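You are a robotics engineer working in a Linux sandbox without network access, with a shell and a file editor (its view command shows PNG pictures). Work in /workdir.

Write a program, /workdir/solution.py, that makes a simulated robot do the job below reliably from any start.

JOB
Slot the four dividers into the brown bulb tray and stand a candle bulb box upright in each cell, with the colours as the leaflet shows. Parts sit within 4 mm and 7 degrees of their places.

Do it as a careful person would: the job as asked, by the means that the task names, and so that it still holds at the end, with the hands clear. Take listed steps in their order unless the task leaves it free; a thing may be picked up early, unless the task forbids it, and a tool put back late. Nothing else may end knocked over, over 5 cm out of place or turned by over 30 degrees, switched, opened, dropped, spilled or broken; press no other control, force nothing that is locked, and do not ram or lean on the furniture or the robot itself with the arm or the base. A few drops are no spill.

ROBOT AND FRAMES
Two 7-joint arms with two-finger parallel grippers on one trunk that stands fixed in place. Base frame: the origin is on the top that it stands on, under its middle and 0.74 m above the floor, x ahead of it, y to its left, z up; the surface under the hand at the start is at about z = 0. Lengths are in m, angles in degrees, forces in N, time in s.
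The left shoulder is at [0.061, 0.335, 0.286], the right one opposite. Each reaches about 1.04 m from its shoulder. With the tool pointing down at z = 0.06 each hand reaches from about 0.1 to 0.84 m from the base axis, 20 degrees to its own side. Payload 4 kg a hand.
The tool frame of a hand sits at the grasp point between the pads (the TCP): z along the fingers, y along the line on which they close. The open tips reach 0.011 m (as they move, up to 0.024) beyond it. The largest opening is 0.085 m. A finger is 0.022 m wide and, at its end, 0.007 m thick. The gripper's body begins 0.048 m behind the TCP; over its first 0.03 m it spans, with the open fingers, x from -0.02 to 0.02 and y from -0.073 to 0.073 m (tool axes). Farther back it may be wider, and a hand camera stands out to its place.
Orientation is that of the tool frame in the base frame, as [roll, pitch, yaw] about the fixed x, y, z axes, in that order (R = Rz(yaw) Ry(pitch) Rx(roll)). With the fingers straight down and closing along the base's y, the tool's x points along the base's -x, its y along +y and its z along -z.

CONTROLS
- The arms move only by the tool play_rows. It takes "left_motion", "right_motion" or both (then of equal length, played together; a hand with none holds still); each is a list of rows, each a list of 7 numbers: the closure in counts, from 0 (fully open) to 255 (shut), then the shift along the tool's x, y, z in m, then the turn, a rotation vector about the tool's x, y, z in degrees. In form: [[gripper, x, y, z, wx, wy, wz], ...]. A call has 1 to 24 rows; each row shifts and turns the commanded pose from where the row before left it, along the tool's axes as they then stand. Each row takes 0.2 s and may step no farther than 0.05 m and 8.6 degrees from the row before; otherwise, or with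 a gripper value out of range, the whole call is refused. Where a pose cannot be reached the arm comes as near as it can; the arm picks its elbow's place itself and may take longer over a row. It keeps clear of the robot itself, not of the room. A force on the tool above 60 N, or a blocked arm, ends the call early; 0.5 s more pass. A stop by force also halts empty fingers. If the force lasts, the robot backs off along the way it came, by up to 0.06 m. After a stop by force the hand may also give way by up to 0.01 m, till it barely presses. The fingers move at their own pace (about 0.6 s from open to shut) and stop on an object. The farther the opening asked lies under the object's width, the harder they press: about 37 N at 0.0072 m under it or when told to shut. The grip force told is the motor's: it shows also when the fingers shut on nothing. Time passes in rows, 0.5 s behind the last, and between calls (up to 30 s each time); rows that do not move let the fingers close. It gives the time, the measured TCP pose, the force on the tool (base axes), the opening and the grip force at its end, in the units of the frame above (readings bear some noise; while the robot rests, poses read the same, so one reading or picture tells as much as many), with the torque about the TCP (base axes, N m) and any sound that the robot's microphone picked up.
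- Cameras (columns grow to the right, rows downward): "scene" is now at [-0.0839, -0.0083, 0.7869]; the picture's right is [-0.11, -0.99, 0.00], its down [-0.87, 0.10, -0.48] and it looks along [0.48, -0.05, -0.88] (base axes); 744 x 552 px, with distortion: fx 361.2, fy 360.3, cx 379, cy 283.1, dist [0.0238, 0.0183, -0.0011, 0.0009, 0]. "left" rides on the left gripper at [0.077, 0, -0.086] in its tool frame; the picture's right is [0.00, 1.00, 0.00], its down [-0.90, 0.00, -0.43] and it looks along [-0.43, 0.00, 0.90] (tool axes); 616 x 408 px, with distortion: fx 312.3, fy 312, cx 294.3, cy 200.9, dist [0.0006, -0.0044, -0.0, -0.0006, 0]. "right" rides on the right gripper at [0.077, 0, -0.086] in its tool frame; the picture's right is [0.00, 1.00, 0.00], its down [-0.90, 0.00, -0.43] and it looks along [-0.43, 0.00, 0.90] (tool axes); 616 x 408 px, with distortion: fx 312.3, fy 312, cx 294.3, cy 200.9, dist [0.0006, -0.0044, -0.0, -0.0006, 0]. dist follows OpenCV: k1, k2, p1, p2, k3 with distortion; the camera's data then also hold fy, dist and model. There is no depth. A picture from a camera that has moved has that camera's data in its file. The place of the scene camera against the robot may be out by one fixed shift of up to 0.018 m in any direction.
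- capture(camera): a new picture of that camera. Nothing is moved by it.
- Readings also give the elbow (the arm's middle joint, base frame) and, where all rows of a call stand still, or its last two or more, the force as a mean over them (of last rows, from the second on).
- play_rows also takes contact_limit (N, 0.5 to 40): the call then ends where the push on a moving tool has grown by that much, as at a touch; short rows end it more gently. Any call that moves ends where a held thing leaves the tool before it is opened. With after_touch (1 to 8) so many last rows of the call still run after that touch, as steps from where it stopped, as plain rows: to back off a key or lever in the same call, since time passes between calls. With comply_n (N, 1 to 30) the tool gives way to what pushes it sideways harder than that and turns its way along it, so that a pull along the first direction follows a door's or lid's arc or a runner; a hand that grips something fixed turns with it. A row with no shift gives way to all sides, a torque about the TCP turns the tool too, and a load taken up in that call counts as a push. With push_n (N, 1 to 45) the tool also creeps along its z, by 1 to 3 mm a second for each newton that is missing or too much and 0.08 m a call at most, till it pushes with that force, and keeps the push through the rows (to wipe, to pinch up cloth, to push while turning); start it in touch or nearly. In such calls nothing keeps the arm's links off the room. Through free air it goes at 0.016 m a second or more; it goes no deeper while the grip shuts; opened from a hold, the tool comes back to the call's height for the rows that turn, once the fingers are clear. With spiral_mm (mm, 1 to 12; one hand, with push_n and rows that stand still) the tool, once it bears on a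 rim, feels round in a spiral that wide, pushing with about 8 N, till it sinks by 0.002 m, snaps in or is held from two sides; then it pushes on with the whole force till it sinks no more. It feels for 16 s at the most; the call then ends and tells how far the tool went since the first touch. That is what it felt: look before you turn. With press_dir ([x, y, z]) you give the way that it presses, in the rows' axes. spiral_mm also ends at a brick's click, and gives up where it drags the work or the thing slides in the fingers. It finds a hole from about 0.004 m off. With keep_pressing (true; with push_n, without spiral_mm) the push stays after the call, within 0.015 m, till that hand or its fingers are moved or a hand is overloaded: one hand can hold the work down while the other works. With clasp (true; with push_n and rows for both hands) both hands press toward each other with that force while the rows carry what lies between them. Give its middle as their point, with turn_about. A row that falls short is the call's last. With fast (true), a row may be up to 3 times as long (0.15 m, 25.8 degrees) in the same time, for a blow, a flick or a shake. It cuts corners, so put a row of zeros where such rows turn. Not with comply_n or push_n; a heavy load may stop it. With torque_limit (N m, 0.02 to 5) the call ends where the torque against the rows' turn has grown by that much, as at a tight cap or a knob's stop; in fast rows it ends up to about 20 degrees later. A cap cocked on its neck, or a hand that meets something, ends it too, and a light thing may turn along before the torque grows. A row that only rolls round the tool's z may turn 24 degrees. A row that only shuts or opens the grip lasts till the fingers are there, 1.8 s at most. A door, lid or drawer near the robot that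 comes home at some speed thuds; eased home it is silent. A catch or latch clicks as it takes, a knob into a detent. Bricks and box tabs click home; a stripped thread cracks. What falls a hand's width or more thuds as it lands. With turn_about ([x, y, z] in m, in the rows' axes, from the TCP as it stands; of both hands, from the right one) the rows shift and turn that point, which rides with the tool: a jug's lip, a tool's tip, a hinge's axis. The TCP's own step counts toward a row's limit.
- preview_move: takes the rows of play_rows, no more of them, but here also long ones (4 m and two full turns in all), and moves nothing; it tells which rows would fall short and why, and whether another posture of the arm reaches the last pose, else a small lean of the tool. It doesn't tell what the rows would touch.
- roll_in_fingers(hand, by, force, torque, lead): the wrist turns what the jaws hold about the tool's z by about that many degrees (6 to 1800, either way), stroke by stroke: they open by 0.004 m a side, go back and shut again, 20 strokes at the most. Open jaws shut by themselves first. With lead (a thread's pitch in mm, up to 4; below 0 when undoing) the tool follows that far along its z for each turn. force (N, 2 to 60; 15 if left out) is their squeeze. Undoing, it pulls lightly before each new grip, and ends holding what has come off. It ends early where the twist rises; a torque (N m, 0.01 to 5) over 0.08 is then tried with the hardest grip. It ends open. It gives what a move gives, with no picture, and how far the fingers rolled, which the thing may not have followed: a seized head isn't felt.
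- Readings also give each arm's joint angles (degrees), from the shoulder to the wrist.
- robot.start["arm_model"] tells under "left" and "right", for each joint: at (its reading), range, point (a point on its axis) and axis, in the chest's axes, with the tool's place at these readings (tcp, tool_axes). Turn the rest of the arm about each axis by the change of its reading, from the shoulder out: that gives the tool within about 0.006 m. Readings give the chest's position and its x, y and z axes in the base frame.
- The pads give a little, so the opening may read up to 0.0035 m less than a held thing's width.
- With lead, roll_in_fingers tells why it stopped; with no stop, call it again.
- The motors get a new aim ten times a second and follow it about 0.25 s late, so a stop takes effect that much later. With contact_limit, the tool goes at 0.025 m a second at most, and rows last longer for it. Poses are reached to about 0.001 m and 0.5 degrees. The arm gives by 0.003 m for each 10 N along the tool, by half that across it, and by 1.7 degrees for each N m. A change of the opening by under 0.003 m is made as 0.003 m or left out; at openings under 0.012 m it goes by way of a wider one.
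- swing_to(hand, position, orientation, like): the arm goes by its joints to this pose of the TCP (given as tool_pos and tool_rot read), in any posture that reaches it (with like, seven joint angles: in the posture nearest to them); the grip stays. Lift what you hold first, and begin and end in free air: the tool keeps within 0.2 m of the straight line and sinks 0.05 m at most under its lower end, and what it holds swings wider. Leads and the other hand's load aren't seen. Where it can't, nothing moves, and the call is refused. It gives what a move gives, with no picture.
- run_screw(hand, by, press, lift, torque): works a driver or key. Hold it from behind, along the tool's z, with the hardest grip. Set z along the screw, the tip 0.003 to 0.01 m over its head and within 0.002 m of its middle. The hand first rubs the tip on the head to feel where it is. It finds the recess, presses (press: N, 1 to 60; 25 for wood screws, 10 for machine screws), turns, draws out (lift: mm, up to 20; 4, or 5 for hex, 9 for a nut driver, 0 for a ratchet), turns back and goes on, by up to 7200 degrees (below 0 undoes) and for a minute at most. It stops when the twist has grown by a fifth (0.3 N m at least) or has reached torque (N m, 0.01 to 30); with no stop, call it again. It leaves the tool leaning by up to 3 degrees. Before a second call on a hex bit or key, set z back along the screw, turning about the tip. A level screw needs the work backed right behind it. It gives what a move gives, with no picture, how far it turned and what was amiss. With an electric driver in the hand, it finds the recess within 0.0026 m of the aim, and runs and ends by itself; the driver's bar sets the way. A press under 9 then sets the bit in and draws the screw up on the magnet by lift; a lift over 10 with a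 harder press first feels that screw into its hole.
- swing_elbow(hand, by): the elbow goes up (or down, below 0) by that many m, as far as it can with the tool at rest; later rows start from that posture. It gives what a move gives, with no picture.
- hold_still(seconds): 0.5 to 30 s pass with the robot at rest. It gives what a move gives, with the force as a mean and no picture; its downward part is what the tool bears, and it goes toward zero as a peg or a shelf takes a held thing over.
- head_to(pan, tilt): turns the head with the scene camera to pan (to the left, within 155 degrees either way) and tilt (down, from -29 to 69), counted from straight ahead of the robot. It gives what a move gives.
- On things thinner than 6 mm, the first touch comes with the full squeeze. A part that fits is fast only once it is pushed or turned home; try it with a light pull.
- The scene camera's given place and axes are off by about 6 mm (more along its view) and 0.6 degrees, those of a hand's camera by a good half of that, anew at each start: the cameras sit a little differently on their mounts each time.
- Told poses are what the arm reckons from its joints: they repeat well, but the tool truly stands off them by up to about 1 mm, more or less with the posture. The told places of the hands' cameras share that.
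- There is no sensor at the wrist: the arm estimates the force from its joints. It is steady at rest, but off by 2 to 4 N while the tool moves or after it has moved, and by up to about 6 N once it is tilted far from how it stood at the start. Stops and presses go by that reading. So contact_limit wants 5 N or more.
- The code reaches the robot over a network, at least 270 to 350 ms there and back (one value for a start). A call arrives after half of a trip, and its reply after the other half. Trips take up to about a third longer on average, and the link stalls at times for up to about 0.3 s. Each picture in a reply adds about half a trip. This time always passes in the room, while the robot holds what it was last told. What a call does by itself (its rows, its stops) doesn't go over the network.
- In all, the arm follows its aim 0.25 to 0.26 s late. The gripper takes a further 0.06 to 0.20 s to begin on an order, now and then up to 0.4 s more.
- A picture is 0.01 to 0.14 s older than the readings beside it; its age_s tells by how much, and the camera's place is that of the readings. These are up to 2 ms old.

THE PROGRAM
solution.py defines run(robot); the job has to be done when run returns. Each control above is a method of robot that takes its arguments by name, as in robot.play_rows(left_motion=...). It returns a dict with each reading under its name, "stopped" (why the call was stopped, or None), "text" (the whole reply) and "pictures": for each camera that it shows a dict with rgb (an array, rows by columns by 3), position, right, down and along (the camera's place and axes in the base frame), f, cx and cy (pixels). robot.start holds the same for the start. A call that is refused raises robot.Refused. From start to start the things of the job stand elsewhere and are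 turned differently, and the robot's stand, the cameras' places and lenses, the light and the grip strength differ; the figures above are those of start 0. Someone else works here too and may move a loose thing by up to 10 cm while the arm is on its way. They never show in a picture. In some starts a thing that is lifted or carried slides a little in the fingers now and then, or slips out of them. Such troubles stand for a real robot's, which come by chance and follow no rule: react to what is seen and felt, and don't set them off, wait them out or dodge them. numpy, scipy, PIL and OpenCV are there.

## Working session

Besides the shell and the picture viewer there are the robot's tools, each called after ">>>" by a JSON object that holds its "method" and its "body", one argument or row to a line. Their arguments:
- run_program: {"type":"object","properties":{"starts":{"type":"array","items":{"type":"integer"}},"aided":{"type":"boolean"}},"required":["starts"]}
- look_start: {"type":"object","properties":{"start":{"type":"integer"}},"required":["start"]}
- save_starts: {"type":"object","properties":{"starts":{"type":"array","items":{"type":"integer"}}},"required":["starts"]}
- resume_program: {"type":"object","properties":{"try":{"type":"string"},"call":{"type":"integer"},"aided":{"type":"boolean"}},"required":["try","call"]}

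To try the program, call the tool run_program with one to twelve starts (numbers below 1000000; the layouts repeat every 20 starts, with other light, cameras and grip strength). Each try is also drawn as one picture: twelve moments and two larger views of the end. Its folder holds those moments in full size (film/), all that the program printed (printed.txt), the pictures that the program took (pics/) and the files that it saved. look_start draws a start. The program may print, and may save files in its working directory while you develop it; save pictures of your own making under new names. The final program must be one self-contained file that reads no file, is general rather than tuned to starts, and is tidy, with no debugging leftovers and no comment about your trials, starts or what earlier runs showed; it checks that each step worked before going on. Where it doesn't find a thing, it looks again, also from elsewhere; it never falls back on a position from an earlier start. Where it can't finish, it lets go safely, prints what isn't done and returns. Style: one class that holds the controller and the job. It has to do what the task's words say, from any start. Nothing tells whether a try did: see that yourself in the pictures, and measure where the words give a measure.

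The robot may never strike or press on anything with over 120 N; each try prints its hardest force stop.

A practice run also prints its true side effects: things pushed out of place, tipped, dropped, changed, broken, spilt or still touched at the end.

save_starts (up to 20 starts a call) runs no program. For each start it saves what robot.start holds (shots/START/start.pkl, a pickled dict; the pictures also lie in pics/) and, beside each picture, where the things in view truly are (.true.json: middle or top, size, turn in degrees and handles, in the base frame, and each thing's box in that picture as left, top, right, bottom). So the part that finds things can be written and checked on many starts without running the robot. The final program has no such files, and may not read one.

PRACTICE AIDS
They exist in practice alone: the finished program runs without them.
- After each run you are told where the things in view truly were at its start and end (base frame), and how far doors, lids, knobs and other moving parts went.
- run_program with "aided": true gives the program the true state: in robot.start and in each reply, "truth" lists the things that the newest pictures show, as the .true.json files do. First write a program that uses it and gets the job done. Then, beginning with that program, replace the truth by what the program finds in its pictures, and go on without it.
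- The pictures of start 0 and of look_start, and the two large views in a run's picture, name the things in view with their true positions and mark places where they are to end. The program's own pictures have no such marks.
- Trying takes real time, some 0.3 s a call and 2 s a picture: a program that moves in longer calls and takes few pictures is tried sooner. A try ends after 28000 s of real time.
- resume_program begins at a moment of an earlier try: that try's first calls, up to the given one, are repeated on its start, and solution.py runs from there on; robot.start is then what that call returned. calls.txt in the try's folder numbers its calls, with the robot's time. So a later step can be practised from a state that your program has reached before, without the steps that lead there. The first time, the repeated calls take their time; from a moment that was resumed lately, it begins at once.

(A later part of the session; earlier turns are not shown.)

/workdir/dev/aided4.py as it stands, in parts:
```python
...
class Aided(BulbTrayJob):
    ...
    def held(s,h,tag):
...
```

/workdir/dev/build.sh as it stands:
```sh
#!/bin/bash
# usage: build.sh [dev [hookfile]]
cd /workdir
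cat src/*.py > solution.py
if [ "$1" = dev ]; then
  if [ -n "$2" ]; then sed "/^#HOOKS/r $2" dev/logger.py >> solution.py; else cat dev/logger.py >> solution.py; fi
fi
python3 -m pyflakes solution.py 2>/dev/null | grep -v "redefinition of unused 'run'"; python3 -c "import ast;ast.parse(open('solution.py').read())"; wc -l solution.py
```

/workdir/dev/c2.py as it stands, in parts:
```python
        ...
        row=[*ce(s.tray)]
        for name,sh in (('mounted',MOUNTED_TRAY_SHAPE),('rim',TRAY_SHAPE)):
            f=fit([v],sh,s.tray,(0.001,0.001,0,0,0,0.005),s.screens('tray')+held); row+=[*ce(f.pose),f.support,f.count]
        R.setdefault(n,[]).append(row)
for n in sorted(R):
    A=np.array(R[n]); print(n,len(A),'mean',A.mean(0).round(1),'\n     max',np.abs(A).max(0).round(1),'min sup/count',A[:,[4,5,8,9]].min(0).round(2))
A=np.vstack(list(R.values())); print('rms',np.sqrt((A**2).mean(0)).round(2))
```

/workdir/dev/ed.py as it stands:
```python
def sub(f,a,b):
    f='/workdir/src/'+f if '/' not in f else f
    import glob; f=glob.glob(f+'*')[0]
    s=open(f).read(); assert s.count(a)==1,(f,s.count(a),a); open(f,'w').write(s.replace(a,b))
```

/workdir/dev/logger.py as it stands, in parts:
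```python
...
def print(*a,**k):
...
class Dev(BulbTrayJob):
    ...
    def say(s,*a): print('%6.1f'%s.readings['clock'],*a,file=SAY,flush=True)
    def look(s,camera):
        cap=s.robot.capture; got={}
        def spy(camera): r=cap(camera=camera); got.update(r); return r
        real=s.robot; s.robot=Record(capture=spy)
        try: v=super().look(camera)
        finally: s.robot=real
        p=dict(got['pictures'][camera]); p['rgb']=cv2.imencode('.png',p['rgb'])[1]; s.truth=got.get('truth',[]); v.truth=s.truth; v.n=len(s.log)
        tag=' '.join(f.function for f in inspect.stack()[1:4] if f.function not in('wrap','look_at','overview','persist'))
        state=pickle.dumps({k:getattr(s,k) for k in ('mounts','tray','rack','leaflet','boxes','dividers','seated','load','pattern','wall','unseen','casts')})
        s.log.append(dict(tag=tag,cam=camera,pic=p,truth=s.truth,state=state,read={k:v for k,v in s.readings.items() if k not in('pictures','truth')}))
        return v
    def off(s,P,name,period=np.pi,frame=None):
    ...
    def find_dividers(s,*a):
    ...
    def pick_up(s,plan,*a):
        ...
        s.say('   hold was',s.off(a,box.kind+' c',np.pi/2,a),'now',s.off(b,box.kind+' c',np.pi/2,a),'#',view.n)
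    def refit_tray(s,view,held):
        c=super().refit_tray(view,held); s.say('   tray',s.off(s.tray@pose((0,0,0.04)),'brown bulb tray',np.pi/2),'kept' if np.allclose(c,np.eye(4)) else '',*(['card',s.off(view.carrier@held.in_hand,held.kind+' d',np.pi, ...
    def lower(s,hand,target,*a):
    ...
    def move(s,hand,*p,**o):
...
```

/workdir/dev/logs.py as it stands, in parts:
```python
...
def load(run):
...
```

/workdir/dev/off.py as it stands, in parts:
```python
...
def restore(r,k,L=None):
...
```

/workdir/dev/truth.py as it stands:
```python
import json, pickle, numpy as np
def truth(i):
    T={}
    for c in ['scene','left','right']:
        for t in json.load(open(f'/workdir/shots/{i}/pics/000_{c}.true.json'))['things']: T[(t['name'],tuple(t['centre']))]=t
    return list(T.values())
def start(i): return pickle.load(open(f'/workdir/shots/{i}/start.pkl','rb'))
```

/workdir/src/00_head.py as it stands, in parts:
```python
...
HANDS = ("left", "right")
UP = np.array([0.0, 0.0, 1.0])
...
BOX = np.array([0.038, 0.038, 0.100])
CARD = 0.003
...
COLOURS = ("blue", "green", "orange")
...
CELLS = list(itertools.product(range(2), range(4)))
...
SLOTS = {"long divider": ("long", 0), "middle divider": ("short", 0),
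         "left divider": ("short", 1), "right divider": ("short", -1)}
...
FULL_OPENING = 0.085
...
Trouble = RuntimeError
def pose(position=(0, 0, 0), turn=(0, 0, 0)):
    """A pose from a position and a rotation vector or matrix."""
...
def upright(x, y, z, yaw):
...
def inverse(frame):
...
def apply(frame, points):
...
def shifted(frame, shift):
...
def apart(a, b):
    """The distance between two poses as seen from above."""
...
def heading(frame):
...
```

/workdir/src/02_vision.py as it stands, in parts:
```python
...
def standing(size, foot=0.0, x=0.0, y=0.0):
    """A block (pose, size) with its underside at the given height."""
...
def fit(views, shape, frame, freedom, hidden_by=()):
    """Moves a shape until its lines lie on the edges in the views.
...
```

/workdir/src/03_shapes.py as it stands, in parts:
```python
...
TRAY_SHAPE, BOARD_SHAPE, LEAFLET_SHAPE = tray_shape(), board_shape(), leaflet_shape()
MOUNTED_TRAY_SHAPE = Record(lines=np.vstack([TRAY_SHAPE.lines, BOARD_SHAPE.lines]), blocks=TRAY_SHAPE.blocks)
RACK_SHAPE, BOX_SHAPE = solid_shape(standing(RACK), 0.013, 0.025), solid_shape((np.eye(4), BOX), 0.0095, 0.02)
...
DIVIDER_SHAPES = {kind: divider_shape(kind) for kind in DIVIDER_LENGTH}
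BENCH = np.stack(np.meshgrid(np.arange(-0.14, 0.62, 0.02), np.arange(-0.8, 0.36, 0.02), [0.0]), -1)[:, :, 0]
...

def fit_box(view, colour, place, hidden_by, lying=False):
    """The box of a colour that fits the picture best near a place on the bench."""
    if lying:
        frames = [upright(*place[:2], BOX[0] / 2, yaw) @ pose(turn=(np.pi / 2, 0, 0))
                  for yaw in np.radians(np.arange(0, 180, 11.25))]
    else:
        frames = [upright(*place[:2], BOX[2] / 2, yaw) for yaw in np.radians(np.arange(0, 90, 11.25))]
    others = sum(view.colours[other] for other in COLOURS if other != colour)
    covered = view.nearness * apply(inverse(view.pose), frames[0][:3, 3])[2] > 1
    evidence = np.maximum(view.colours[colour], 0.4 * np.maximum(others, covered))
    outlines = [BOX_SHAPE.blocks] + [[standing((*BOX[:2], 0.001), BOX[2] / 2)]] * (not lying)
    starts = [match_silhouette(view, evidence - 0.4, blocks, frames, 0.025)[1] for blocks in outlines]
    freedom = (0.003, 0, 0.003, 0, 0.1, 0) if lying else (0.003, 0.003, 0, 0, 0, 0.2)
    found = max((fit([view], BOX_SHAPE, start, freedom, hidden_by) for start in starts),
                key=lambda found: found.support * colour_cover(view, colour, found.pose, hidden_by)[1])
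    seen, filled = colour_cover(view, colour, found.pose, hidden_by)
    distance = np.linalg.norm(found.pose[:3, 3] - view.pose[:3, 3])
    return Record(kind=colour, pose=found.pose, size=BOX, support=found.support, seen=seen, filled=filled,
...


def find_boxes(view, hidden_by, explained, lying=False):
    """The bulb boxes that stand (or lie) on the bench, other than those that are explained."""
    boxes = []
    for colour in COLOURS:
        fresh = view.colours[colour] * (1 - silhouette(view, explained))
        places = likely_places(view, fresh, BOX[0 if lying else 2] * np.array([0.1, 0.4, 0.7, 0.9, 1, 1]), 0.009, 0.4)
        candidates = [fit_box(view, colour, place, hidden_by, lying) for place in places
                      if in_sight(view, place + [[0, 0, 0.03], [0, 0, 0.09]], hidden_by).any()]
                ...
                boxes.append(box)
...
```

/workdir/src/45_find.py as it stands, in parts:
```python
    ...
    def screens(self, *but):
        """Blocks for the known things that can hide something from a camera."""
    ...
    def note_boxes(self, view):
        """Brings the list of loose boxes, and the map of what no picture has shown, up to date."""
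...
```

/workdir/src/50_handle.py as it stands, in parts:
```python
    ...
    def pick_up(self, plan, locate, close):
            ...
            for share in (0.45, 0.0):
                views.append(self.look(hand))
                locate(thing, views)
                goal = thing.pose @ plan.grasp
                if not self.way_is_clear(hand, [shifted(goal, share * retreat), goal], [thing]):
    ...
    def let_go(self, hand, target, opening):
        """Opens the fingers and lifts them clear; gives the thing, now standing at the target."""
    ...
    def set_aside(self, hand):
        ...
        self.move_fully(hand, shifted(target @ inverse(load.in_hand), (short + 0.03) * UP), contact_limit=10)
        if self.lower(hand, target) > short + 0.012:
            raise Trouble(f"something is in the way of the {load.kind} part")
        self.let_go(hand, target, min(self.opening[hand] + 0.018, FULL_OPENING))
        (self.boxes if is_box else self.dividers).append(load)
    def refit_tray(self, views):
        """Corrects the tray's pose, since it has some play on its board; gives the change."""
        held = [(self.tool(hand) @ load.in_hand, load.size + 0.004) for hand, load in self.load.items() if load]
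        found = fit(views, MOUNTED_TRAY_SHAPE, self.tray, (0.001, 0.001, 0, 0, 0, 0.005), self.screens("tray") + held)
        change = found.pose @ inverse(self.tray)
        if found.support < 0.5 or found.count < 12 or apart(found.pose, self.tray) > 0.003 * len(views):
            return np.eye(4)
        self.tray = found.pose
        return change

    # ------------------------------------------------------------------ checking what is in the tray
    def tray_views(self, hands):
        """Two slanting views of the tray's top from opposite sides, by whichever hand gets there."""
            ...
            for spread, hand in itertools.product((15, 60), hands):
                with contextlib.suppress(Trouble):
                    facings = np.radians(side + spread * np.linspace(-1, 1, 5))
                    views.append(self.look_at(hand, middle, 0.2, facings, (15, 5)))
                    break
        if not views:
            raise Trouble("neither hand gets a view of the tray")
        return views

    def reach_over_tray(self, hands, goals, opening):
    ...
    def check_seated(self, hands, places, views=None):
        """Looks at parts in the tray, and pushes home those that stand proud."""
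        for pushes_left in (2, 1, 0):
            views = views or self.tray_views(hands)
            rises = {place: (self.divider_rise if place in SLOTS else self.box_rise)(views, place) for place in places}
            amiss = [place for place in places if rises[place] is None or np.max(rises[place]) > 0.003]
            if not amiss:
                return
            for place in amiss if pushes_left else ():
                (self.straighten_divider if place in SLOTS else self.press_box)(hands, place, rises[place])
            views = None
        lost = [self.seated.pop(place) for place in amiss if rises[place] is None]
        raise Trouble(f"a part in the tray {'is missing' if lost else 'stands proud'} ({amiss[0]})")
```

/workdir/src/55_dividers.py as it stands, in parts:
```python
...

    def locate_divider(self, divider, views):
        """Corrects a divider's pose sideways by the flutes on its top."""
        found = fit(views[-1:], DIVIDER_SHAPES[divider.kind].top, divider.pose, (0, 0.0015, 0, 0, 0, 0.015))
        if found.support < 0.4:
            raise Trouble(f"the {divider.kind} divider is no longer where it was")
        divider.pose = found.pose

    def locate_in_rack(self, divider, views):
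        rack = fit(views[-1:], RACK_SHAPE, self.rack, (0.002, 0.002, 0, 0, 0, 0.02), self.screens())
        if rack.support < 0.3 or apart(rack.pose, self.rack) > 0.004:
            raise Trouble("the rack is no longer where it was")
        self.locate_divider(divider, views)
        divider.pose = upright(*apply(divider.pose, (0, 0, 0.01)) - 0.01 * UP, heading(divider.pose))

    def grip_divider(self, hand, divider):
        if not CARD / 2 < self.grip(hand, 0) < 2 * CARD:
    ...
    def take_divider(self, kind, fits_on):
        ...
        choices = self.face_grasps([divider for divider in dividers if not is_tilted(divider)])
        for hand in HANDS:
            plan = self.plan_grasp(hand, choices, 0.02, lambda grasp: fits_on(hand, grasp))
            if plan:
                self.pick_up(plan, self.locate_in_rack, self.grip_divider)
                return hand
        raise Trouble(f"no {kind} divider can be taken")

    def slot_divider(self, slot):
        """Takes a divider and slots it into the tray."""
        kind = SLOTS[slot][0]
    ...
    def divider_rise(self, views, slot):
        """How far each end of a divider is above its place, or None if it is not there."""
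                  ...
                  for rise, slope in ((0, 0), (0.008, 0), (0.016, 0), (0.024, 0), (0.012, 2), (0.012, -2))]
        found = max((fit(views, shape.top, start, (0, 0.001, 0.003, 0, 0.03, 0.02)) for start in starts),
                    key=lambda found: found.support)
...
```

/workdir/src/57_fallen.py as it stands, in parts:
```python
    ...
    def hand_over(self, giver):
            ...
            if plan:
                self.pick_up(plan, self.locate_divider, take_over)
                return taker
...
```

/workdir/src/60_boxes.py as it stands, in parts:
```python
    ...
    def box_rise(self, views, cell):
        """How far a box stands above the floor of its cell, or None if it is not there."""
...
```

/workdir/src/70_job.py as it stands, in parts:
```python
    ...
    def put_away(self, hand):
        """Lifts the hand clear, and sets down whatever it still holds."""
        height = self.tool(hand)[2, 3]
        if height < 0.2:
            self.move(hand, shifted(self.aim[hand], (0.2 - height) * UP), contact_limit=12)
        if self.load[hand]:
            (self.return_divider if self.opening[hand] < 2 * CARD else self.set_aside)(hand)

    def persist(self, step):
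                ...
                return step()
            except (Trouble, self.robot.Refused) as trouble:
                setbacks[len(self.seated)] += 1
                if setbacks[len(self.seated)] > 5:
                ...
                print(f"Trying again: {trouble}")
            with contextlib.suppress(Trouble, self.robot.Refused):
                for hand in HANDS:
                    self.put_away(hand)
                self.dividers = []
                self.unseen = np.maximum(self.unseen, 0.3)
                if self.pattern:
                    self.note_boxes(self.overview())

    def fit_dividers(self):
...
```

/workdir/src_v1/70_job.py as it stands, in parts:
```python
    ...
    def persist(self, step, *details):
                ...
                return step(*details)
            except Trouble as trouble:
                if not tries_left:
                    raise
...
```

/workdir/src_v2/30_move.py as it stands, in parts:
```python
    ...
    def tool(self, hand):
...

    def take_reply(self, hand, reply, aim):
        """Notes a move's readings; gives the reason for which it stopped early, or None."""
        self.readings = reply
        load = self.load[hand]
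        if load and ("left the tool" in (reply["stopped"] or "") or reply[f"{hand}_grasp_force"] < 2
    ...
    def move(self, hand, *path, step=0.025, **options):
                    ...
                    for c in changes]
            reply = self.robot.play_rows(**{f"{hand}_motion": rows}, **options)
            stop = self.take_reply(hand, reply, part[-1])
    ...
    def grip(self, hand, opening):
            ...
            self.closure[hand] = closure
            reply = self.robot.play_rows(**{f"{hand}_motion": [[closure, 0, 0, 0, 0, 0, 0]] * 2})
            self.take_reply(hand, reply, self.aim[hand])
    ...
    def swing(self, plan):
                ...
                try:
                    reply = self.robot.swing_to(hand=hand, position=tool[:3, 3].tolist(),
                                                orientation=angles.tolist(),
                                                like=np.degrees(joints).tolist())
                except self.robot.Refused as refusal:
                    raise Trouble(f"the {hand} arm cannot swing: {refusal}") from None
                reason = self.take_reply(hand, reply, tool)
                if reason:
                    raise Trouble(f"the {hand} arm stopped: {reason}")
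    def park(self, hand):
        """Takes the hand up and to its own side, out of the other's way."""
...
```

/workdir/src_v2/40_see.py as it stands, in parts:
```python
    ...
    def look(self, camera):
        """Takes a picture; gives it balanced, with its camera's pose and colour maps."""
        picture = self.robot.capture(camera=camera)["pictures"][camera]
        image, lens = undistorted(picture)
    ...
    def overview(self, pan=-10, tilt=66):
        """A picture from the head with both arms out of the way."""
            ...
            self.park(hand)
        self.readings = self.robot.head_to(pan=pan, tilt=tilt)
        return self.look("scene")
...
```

```bash
cd /workdir; cat > /tmp/e2.py <<'EOF'
exec(open('/workdir/dev/ed.py').read())
sub('50','''        found = fit(views, MOUNTED_TRAY_SHAPE, self.tray, (0.001, 0.001, 0, 0, 0, 0.005), self.screens("tray") + held)
        change = found.pose @ inverse(self.tray)
        if found.support < 0.5 or found.count < 12 or apart(found.pose, self.tray) > 0.003 * len(views):
            return np.eye(4)
        self.tray = found.pose
        return change
''','''        before = self.tray
        for shape in (MOUNTED_TRAY_SHAPE, TRAY_SHAPE):
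            found = fit(views, shape, self.tray, (0.001, 0.001, 0, 0, 0, 0.005), self.screens("tray") + held)
            if found.support > 0.5 and found.count > 8 and apart(found.pose, before) < 0.003 * len(views):
                self.tray = found.pose
        return self.tray @ inverse(before)
''')
sub('50','''        for pushes_left in (2, 1, 0):
            views = views or self.tray_views(hands)
            rises = {place: (self.divider_rise if place in SLOTS else self.box_rise)(views, place) for place in places}
            amiss = [place for place in places if rises[place] is None or np.max(rises[place]) > 0.003]
            if not amiss:
                return
            for place in amiss if pushes_left else ():
                (self.straighten_divider if place in SLOTS else self.press_box)(hands, place, rises[place])
            views = None
        lost = [self.seated.pop(place) for place in amiss if rises[place] is None]
        raise Trouble(f"a part in the tray {'is missing' if lost else 'stands proud'} ({amiss[0]})")''',
'''        never_seen = set(places)
        for pushes_left in (2, 1, 0):
            views = views or self.tray_views(hands)
            rises = {place: (self.divider_rise if place in SLOTS else self.box_rise)(views, place) for place in places}
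            never_seen &= {place for place in places if rises[place] is None}
            amiss = [place for place in places if rises[place] is None or np.max(rises[place]) > 0.003]
            if not amiss:
                return
            for place in amiss if pushes_left else ():
                (self.straighten_divider if place in SLOTS else self.press_box)(hands, place, rises[place])
            views = None
        for place in never_seen:
            del self.seated[place]
        raise Trouble(f"a part in the tray {'is missing' if never_seen else 'is not seated'} ({amiss[0]})")''')
sub('50','''            raise Trouble("neither hand gets a view of the tray")
        return views''','''            raise Trouble("neither hand gets a view of the tray")
        self.refit_tray(views)
        return views''')
sub('55','(0, 0.001, 0.003, 0, 0.03, 0.02)','(0, 0.0013, 0.003, 0, 0.03, 0.02)')
EOF
python3 /tmp/e2.py
python3 - <<'EOF'
import re
s=open('/workdir/dev/c2.py').read()
s=s.replace("""        for name,sh in (('mounted',MOUNTED_TRAY_SHAPE),('rim',TRAY_SHAPE)):
            f=fit([v],sh,s.tray,(0.001,0.001,0,0,0,0.005),s.screens('tray')+held); row+=[*ce(f.pose),f.support,f.count]
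""","        s.refit_tray([v]); row+=[*ce(s.tray)]\n").replace(",'min sup/count',A[:,[4,5,8,9]].min(0).round(2)","").replace("'\\n     max'","'max'")
open('/workdir/dev/c3.py','w').write(s)
EOF
python3 dev/c3.py &
cat > dev/c4.py <<'EOF'
exec(open('/workdir/dev/off.py').read())
import os
for d in sorted(glob.glob('/workdir/runs/01[38]*')):
    r=os.path.basename(d); L=logs.load(r); k=0; out=[]
    while k+1<len(L):
        if not (L[k]['tag'].startswith('tray_views') and L[k+1]['tag'].startswith('tray_views')): k+=1; continue
        s0,v0=restore(r,k,L); s,v=restore(r,k+1,L); V=[v0,v]; k+=2
        s.refit_tray(V)
        if len(s.seated)==12: R=[s.box_rise(V,c) for c in CELLS]
        else: R=[s.divider_rise(V,p) for p in (['long divider'] if len(s.seated)<4 else list(SLOTS)[1:]) if p in s.seated]
        out.append('%d:%s'%(len(s.seated),None if any(x is None for x in R) else round(1000*np.max(R),1)))
    print(r,*out)
EOF
python3 dev/c4.py; wait
```

```text
0 10 mean [-0.3  0.2 -0.2 -0. ] max [2.  1.5 1.3 0.9]
1 10 mean [-0.8  0.1 -0.4 -0.1] max [1.8 1.2 0.9 1.1]
2 10 mean [-0.9  0.2 -0.4 -0.1] max [2.1 0.9 1.1 0.7]
3 10 mean [-0.7  0.1 -0.2 -0.3] max [1.1 1.  0.8 0.7]
4 11 mean [-0.6 -0.5 -0.2 -0.4] max [1.7 1.3 1.1 1.1]
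5 10 mean [ 0.7  0.1  0.2 -0.2] max [1.8 1.  1.4 1.1]
6 14 mean [1.1 0.8 0.5 0.7] max [2.  3.8 1.5 3.1]
7 10 mean [0.9 0.2 0.2 0.2] max [2.  1.5 1.5 1.1]
rms [1.03 0.84 0.68 0.68]
013_start23 1:0.1 4:1.0 12:-0.1
013_start24 1:0.5 4:0.6 12:-0.6
013_start25 1:0.1 4:0.4 12:0.0
013_start26 1:-0.4 4:1.1 12:-0.5
013_start27 1:-0.3 4:0.9 12:-0.3
013_start30 1:0.8 4:0.6 12:0.1
013_start31 1:-0.8 4:1.4 12:-0.0
013_start34 1:0.4 4:0.9 12:-0.2
013_start35 1:-0.5 4:0.2 12:-0.1
013_start37 1:0.5 4:0.5 12:-0.1
018_start42 1:0.3 1:-0.3 2:0.2 3:-0.2 3:0.1 3:0.3 4:0.6 4:1.7 4:0.5 3:0.1 3:-0.4
018_start43 1:-0.9 1:-0.5 1:-0.7 2:-0.7 2:0.5 3:-0.1 3:-0.2 3:0.0 3:-0.4 3:-0.7 4:0.6
```

```bash
cd /workdir; cat > /tmp/e3.py <<'EOF'
exec(open('/workdir/dev/ed.py').read())
sub('50','''                views.append(self.look(hand))
                locate(thing, views)
''','''                if locate:
                    views.append(self.look(hand))
                    locate(thing, views)
''')
sub('57','self.pick_up(plan, self.locate_divider, take_over)','self.pick_up(plan, None, take_over)')
sub('55','''    def locate_divider(self, divider, views):
        """Corrects a divider's pose sideways by the flutes on its top."""
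        found = fit(views[-1:], DIVIDER_SHAPES[divider.kind].top, divider.pose, (0, 0.0015, 0, 0, 0, 0.015))
        if found.support < 0.4:
            raise Trouble(f"the {divider.kind} divider is no longer where it was")
        divider.pose = found.pose

    def locate_in_rack(self, divider, views):
        rack = fit(views[-1:], RACK_SHAPE, self.rack, (0.002, 0.002, 0, 0, 0, 0.02), self.screens())
        if rack.support < 0.3 or apart(rack.pose, self.rack) > 0.004:
            raise Trouble("the rack is no longer where it was")
        self.locate_divider(divider, views)
        divider.pose = upright(*apply(divider.pose, (0, 0, 0.01)) - 0.01 * UP, heading(divider.pose))
''','''    def locate_in_rack(self, divider, views):
        """Checks that the rack has stayed, and corrects a divider's pose by the flutes on its top."""
        rack = fit(views[-1:], RACK_SHAPE, self.rack, (0.002, 0.002, 0, 0, 0, 0.02), self.screens())
        top = fit(views[-1:], DIVIDER_SHAPES[divider.kind].top, divider.pose, (0, 0.0015, 0, 0, 0, 0.015))
        if rack.support < 0.3 or apart(rack.pose, self.rack) > 0.004 or top.support < 0.4:
            raise Trouble(f"the {divider.kind} divider is no longer where it was")
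        divider.pose = upright(*apply(top.pose, (0, 0, 0.01)) - 0.01 * UP, heading(top.pose))
''')
sub('70','''        """Lifts the hand clear, and sets down whatever it still holds."""
        height = self.tool(hand)[2, 3]
        if height < 0.2:
            self.move(hand, shifted(self.aim[hand], (0.2 - height) * UP), contact_limit=12)
        if self.load[hand]:
            (self.return_divider if self.opening[hand] < 2 * CARD else self.set_aside)(hand)
''','''        """Lifts the hand clear and sets down what it holds: in a proper place, or else right below."""
        for _ in range(3):
            with contextlib.suppress(Trouble):
                height = self.aim[hand][2, 3]
                if height < 0.2:
                    self.move(hand, shifted(self.aim[hand], (0.2 - height) * UP), contact_limit=12)
                if self.load[hand]:
                    (self.return_divider if self.opening[hand] < 2 * CARD else self.set_aside)(hand)
                return
        if self.load[hand]:
            self.move(hand, shifted(self.aim[hand], -self.aim[hand][2, 3] * UP), contact_limit=7)
            self.let_go(hand, self.tool(hand) @ self.load[hand].in_hand, FULL_OPENING)
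''')
sub('50','''        if self.lower(hand, target) > short + 0.012:
            raise''','''        if self.lower(hand, target) > short + 0.012:
            self.unseen[np.linalg.norm(BENCH - target[:3, 3], axis=2) < 0.1] = 1
            raise''')
sub('70','''            with contextlib.suppress(Trouble, self.robot.Refused):
                for hand in HANDS:
                    self.put_away(hand)
                self.dividers = []
                self.unseen = np.maximum(self.unseen, 0.3)
                if self.pattern:
                    self.note_boxes(self.overview())
''','''            for hand in HANDS:
                with contextlib.suppress(Trouble):
                    self.put_away(hand)
            self.dividers = []
            self.unseen = np.maximum(self.unseen, 0.3)
            if self.pattern:
                with contextlib.suppress(Trouble):
                    self.note_boxes(self.overview())
''')
sub('70','except (Trouble, self.robot.Refused) as trouble:\n                setbacks','except Trouble as trouble:\n                setbacks')
sub('70','except (Trouble, self.robot.Refused) as trouble:\n            undone','except Trouble as trouble:\n            undone')
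sub('70','''            with contextlib.suppress(Trouble, self.robot.Refused):
                self.put_away(hand)
                self.park(hand)''','''            with contextlib.suppress(Trouble):
                self.put_away(hand)
                self.park(hand)''')
sub('30','''    def take_reply(self, hand, reply, aim):
        """Notes a move's readings; gives the reason for which it stopped early, or None."""
        self.readings = reply
''','''    def command(self, control, **arguments):
        try:
            return getattr(self.robot, control)(**arguments)
        except self.robot.Refused as refusal:
            raise Trouble(f"{control} was refused: {refusal}") from None

    def take_reply(self, hand, reply, aim):
        """Notes a move's readings; gives the reason for which it stopped early, or None."""
        self.readings = reply
''')
sub('30','''self.robot.play_rows(**{f"{hand}_motion": rows}, **options)''','''self.command("play_rows", **{f"{hand}_motion": rows}, **options)''')
sub('30','''self.robot.play_rows(**{f"{hand}_motion": [[closure''','''self.command("play_rows", **{f"{hand}_motion": [[closure''')
sub('30','''                try:
                    reply = self.robot.swing_to(hand=hand, position=tool[:3, 3].tolist(),
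                                                orientation=angles.tolist(),
                                                like=np.degrees(joints).tolist())
                except self.robot.Refused as refusal:
                    raise Trouble(f"the {hand} arm cannot swing: {refusal}") from None
''','''                reply = self.command("swing_to", hand=hand, position=tool[:3, 3].tolist(),
                                     orientation=angles.tolist(), like=np.degrees(joints).tolist())
''')
sub('40','self.robot.head_to(pan=pan, tilt=tilt)','self.command("head_to", pan=pan, tilt=tilt)')
sub('40','self.robot.capture(camera=camera)','self.command("capture", camera=camera)')
sub('03','''def fit_box(view, colour, place, hidden_by, lying=False):
    """The box of a colour that fits the picture best near a place on the bench."""
    if lying:
        frames = [upright(*place[:2], BOX[0] / 2, yaw) @ pose(turn=(np.pi / 2, 0, 0))
                  for yaw in np.radians(np.arange(0, 180, 11.25))]
    else:
        frames = [upright(*place[:2], BOX[2] / 2, yaw) for yaw in np.radians(np.arange(0, 90, 11.25))]
''','''def fit_box(view, colour, place, hidden_by):
    """The box of a colour that fits the picture best near a place on the bench."""
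    frames = [upright(*place[:2], BOX[2] / 2, yaw) for yaw in np.radians(np.arange(0, 90, 11.25))]
''')
sub('03','''    outlines = [BOX_SHAPE.blocks] + [[standing((*BOX[:2], 0.001), BOX[2] / 2)]] * (not lying)
''','''    outlines = (BOX_SHAPE.blocks, [standing((*BOX[:2], 0.001), BOX[2] / 2)])
''')
sub('03','''    freedom = (0.003, 0, 0.003, 0, 0.1, 0) if lying else (0.003, 0.003, 0, 0, 0, 0.2)
    found = max((fit([view], BOX_SHAPE, start, freedom, hidden_by) for start in starts),''','''    found = max((fit([view], BOX_SHAPE, start, (0.003, 0.003, 0, 0, 0, 0.2), hidden_by) for start in starts),''')
sub('03','''def find_boxes(view, hidden_by, explained, lying=False):
    """The bulb boxes that stand (or lie) on the bench''','''def find_boxes(view, hidden_by, explained):
    """The bulb boxes that stand on the bench''')
sub('03','BOX[0 if lying else 2] * np.array','BOX[2] * np.array')
sub('03','fit_box(view, colour, place, hidden_by, lying) for','fit_box(view, colour, place, hidden_by) for')
EOF
python3 /tmp/e3.py
python3 - <<'EOF'
s=open('/workdir/dev/logger.py').read()
s=s.replace("""    def refit_tray(s,view,held):
        c=super().refit_tray(view,held); s.say(""","""    def refit_tray(s,views):
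        view=views[-1]; held=s.load[view.camera]; c=super().refit_tray(views); s.say(""").replace("if held.kind not in COLOURS else []","if held and held.kind not in COLOURS else []")
s=s.replace("s.robot=Record(capture=spy)","s.robot=Record(capture=spy,Refused=real.Refused)")
open('/workdir/dev/logger.py','w').write(s)
EOF
cat > dev/d2.py <<'EOF'
exec(open('/workdir/dev/off.py').read())
import os,time
for d in sorted(glob.glob('/workdir/runs/'+sys.argv[1])):
    r=os.path.basename(d); L=logs.load(r)
    for k,e in enumerate(L):
        if not e['tag'].startswith('find_dividers'): continue
        s,v=restore(r,k,L); s2,v0=restore(r,k-1,L); calls=[]
        def la(h,target,dist,facings,leans):
            if leans==(20,10,0): return v
            calls.append(target.round(2)); raise Trouble('x')
        s.look_at=la; t=time.time(); s.find_dividers('left',v0); t=time.time()-t
        T=[t for t in e['truth'] if 'divider' in t['name'] and 'rack' not in t['name'] and np.linalg.norm(t['centre']-s.rack[:3,3])<0.1]
        o=[]
        for dv in s.dividers:
            u=min(T,key=lambda u:np.linalg.norm(u['centre']-dv.pose[:3,3])); o.append(dv.kind[0]+u['name'][0]+' %.1f'%(1000*np.linalg.norm(u['centre']-dv.pose[:3,3])))
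        print(r,k,len(T),o,'%.1fs'%t,[apply(inverse(s.rack),c).round(2)[:2].tolist() for c in calls],flush=True)
EOF
python3 dev/d2.py '013*' > /tmp/a.txt & python3 dev/d2.py '01[012]*' > /tmp/b.txt; wait; cat /tmp/a.txt /tmp/b.txt
```

```text
013_start23 17 4 ['ss 0.4', 'ss 0.9', 'ss 1.6', 'll 0.8'] 6.9s []
013_start24 17 4 ['ss 1.3', 'ss 0.4', 'ss 1.6', 'll 0.3'] 6.9s []
013_start25 17 4 ['ss 0.6', 'ss 0.6', 'ss 0.6', 'll 0.3'] 6.8s []
013_start26 17 4 ['ss 1.8', 'ss 1.4', 'ss 1.6', 'll 1.0'] 6.4s []
013_start27 17 4 ['ss 1.6', 'ss 1.6', 'ss 1.2', 'll 1.1'] 6.6s []
013_start30 17 4 ['ll 0.5', 'ss 1.0', 'ss 1.7', 'ss 1.1'] 6.6s []
013_start30 23 4 ['ll 0.2', 'ss 1.1', 'ss 2.0', 'ss 1.3'] 6.2s []
013_start31 17 4 ['ss 0.9', 'ss 0.2', 'ss 0.4', 'll 0.4'] 6.1s []
013_start34 17 4 ['ss 0.3', 'ss 1.0', 'ss 2.5', 'll 0.4'] 6.6s []
013_start35 17 4 ['ss 1.2', 'ss 2.8', 'ss 2.1', 'll 0.5'] 6.6s []
013_start37 17 4 ['ss 0.6', 'ss 0.3', 'ss 1.3', 'll 0.6'] 6.6s []
010_start0 20 4 ['ll 0.4', 'ss 1.3', 'ss 0.8', 'ss 0.4'] 6.9s []
010_start1 15 4 ['ll 0.9', 'ss 2.2', 'ss 1.0', 'ss 0.6'] 6.8s [[0.08, -0.09], [-0.07, -0.09]]
011_start12 17 4 ['ll 0.8', 'ss 1.5', 'ss 0.4', 'ss 0.4'] 6.8s []
011_start13 17 4 ['ss 0.9', 'ss 2.8', 'ss 1.7', 'll 0.4'] 6.4s []
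011_start16 17 4 ['ss 1.1', 'ss 1.1', 'ss 0.4', 'll 0.6'] 6.7s []
011_start18 17 4 ['ll 0.5', 'ss 2.2', 'ss 0.8', 'ss 1.2'] 6.7s []
011_start19 17 4 ['ss 1.2', 'ss 0.8', 'ss 0.6', 'll 0.2'] 6.5s []
011_start2 17 4 ['ss 0.3', 'ss 0.8', 'ss 1.3', 'll 0.2'] 6.6s []
011_start2 31 1 ['ss 0.4'] 2.6s []
011_start2 35 1 ['ss 0.5'] 2.7s []
011_start8 17 4 ['ll 0.4', 'ss 1.5', 'ss 0.5', 'ss 0.6'] 6.6s []
011_start9 17 4 ['ss 0.6', 'ss 2.0', 'ss 0.6', 'll 1.1'] 6.5s []
011_start9 25 3 ['ss 0.4', 'ss 0.6', 'ss 1.9'] 2.5s []
011_start9 31 2 ['ss 0.6', 'ss 2.1'] 2.5s []
011_start9 35 2 ['ss 0.6', 'ss 1.8'] 2.5s []
011_start9 42 2 ['ss 1.1', 'ss 0.6'] 2.6s []
011_start9 49 2 ['ss 0.8', 'ss 1.7'] 2.5s []
011_start9 56 2 ['ss 0.6', 'ss 0.5'] 2.3s []
012_start10 17 4 ['ll 0.4', 'ss 1.5', 'ss 0.8', 'ss 1.1'] 6.1s []
012_start11 17 4 ['ss 0.4', 'ss 0.7', 'ss 1.7', 'll 0.1'] 6.5s []
012_start13 17 4 ['ss 2.1', 'ss 2.2', 'ss 0.7', 'll 1.6'] 6.3s []
012_start14 17 4 ['ss 0.7', 'ss 2.0', 'ss 2.1', 'll 0.4'] 6.3s []
012_start15 17 4 ['ss 1.3', 'ss 1.0', 'ss 1.5', 'll 0.9'] 6.5s []
012_start17 17 4 ['ss 0.3', 'ss 1.0', 'ss 0.8', 'll 0.2'] 6.7s []
012_start3 18 4 ['ss 4.5', 'ss 3.7', 'ss 0.6'] 6.8s []
012_start3 22 4 ['ss 4.5', 'ss 3.7'] 6.5s []
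012_start3 26 4 ['ss 4.4', 'ss 3.0', 'ss 1.0'] 6.4s []
012_start3 30 4 ['ss 4.8', 'ss 3.5', 'ss 1.3'] 6.1s []
012_start3 34 4 ['ss 4.6', 'ss 3.5', 'ss 1.2', 'll 2.0'] 6.4s []
012_start4 17 4 ['ss 1.4', 'ss 0.6', 'ss 1.7', 'll 0.8'] 6.3s []
012_start5 17 4 ['ss 1.1', 'ss 0.3', 'ss 0.9', 'll 0.3'] 5.9s []
012_start6 17 4 ['ss 0.4', 'ss 0.3', 'ss 0.9', 'll 0.3'] 6.7s []
012_start7 17 4 ['ss 3.6', 'ss 2.4', 'ss 1.6', 'll 1.7'] 6.7s []
012_start7 64 3 ['ss 1.6', 'ss 0.5', 'ss 1.8'] 2.4s []
012_start7 77 1 ['ss 2.5'] 2.5s []
012_start7 86 1 ['ss 3.2'] 2.4s [[0.02, 0.09]]
012_start9 17 4 ['ss 0.9', 'ss 0.8', 'ss 0.5', 'll 0.5'] 6.5s []
```

```bash
cd /workdir; dev/build.sh; cp solution.py v/clean1.py
```

```text
1728 solution.py
```

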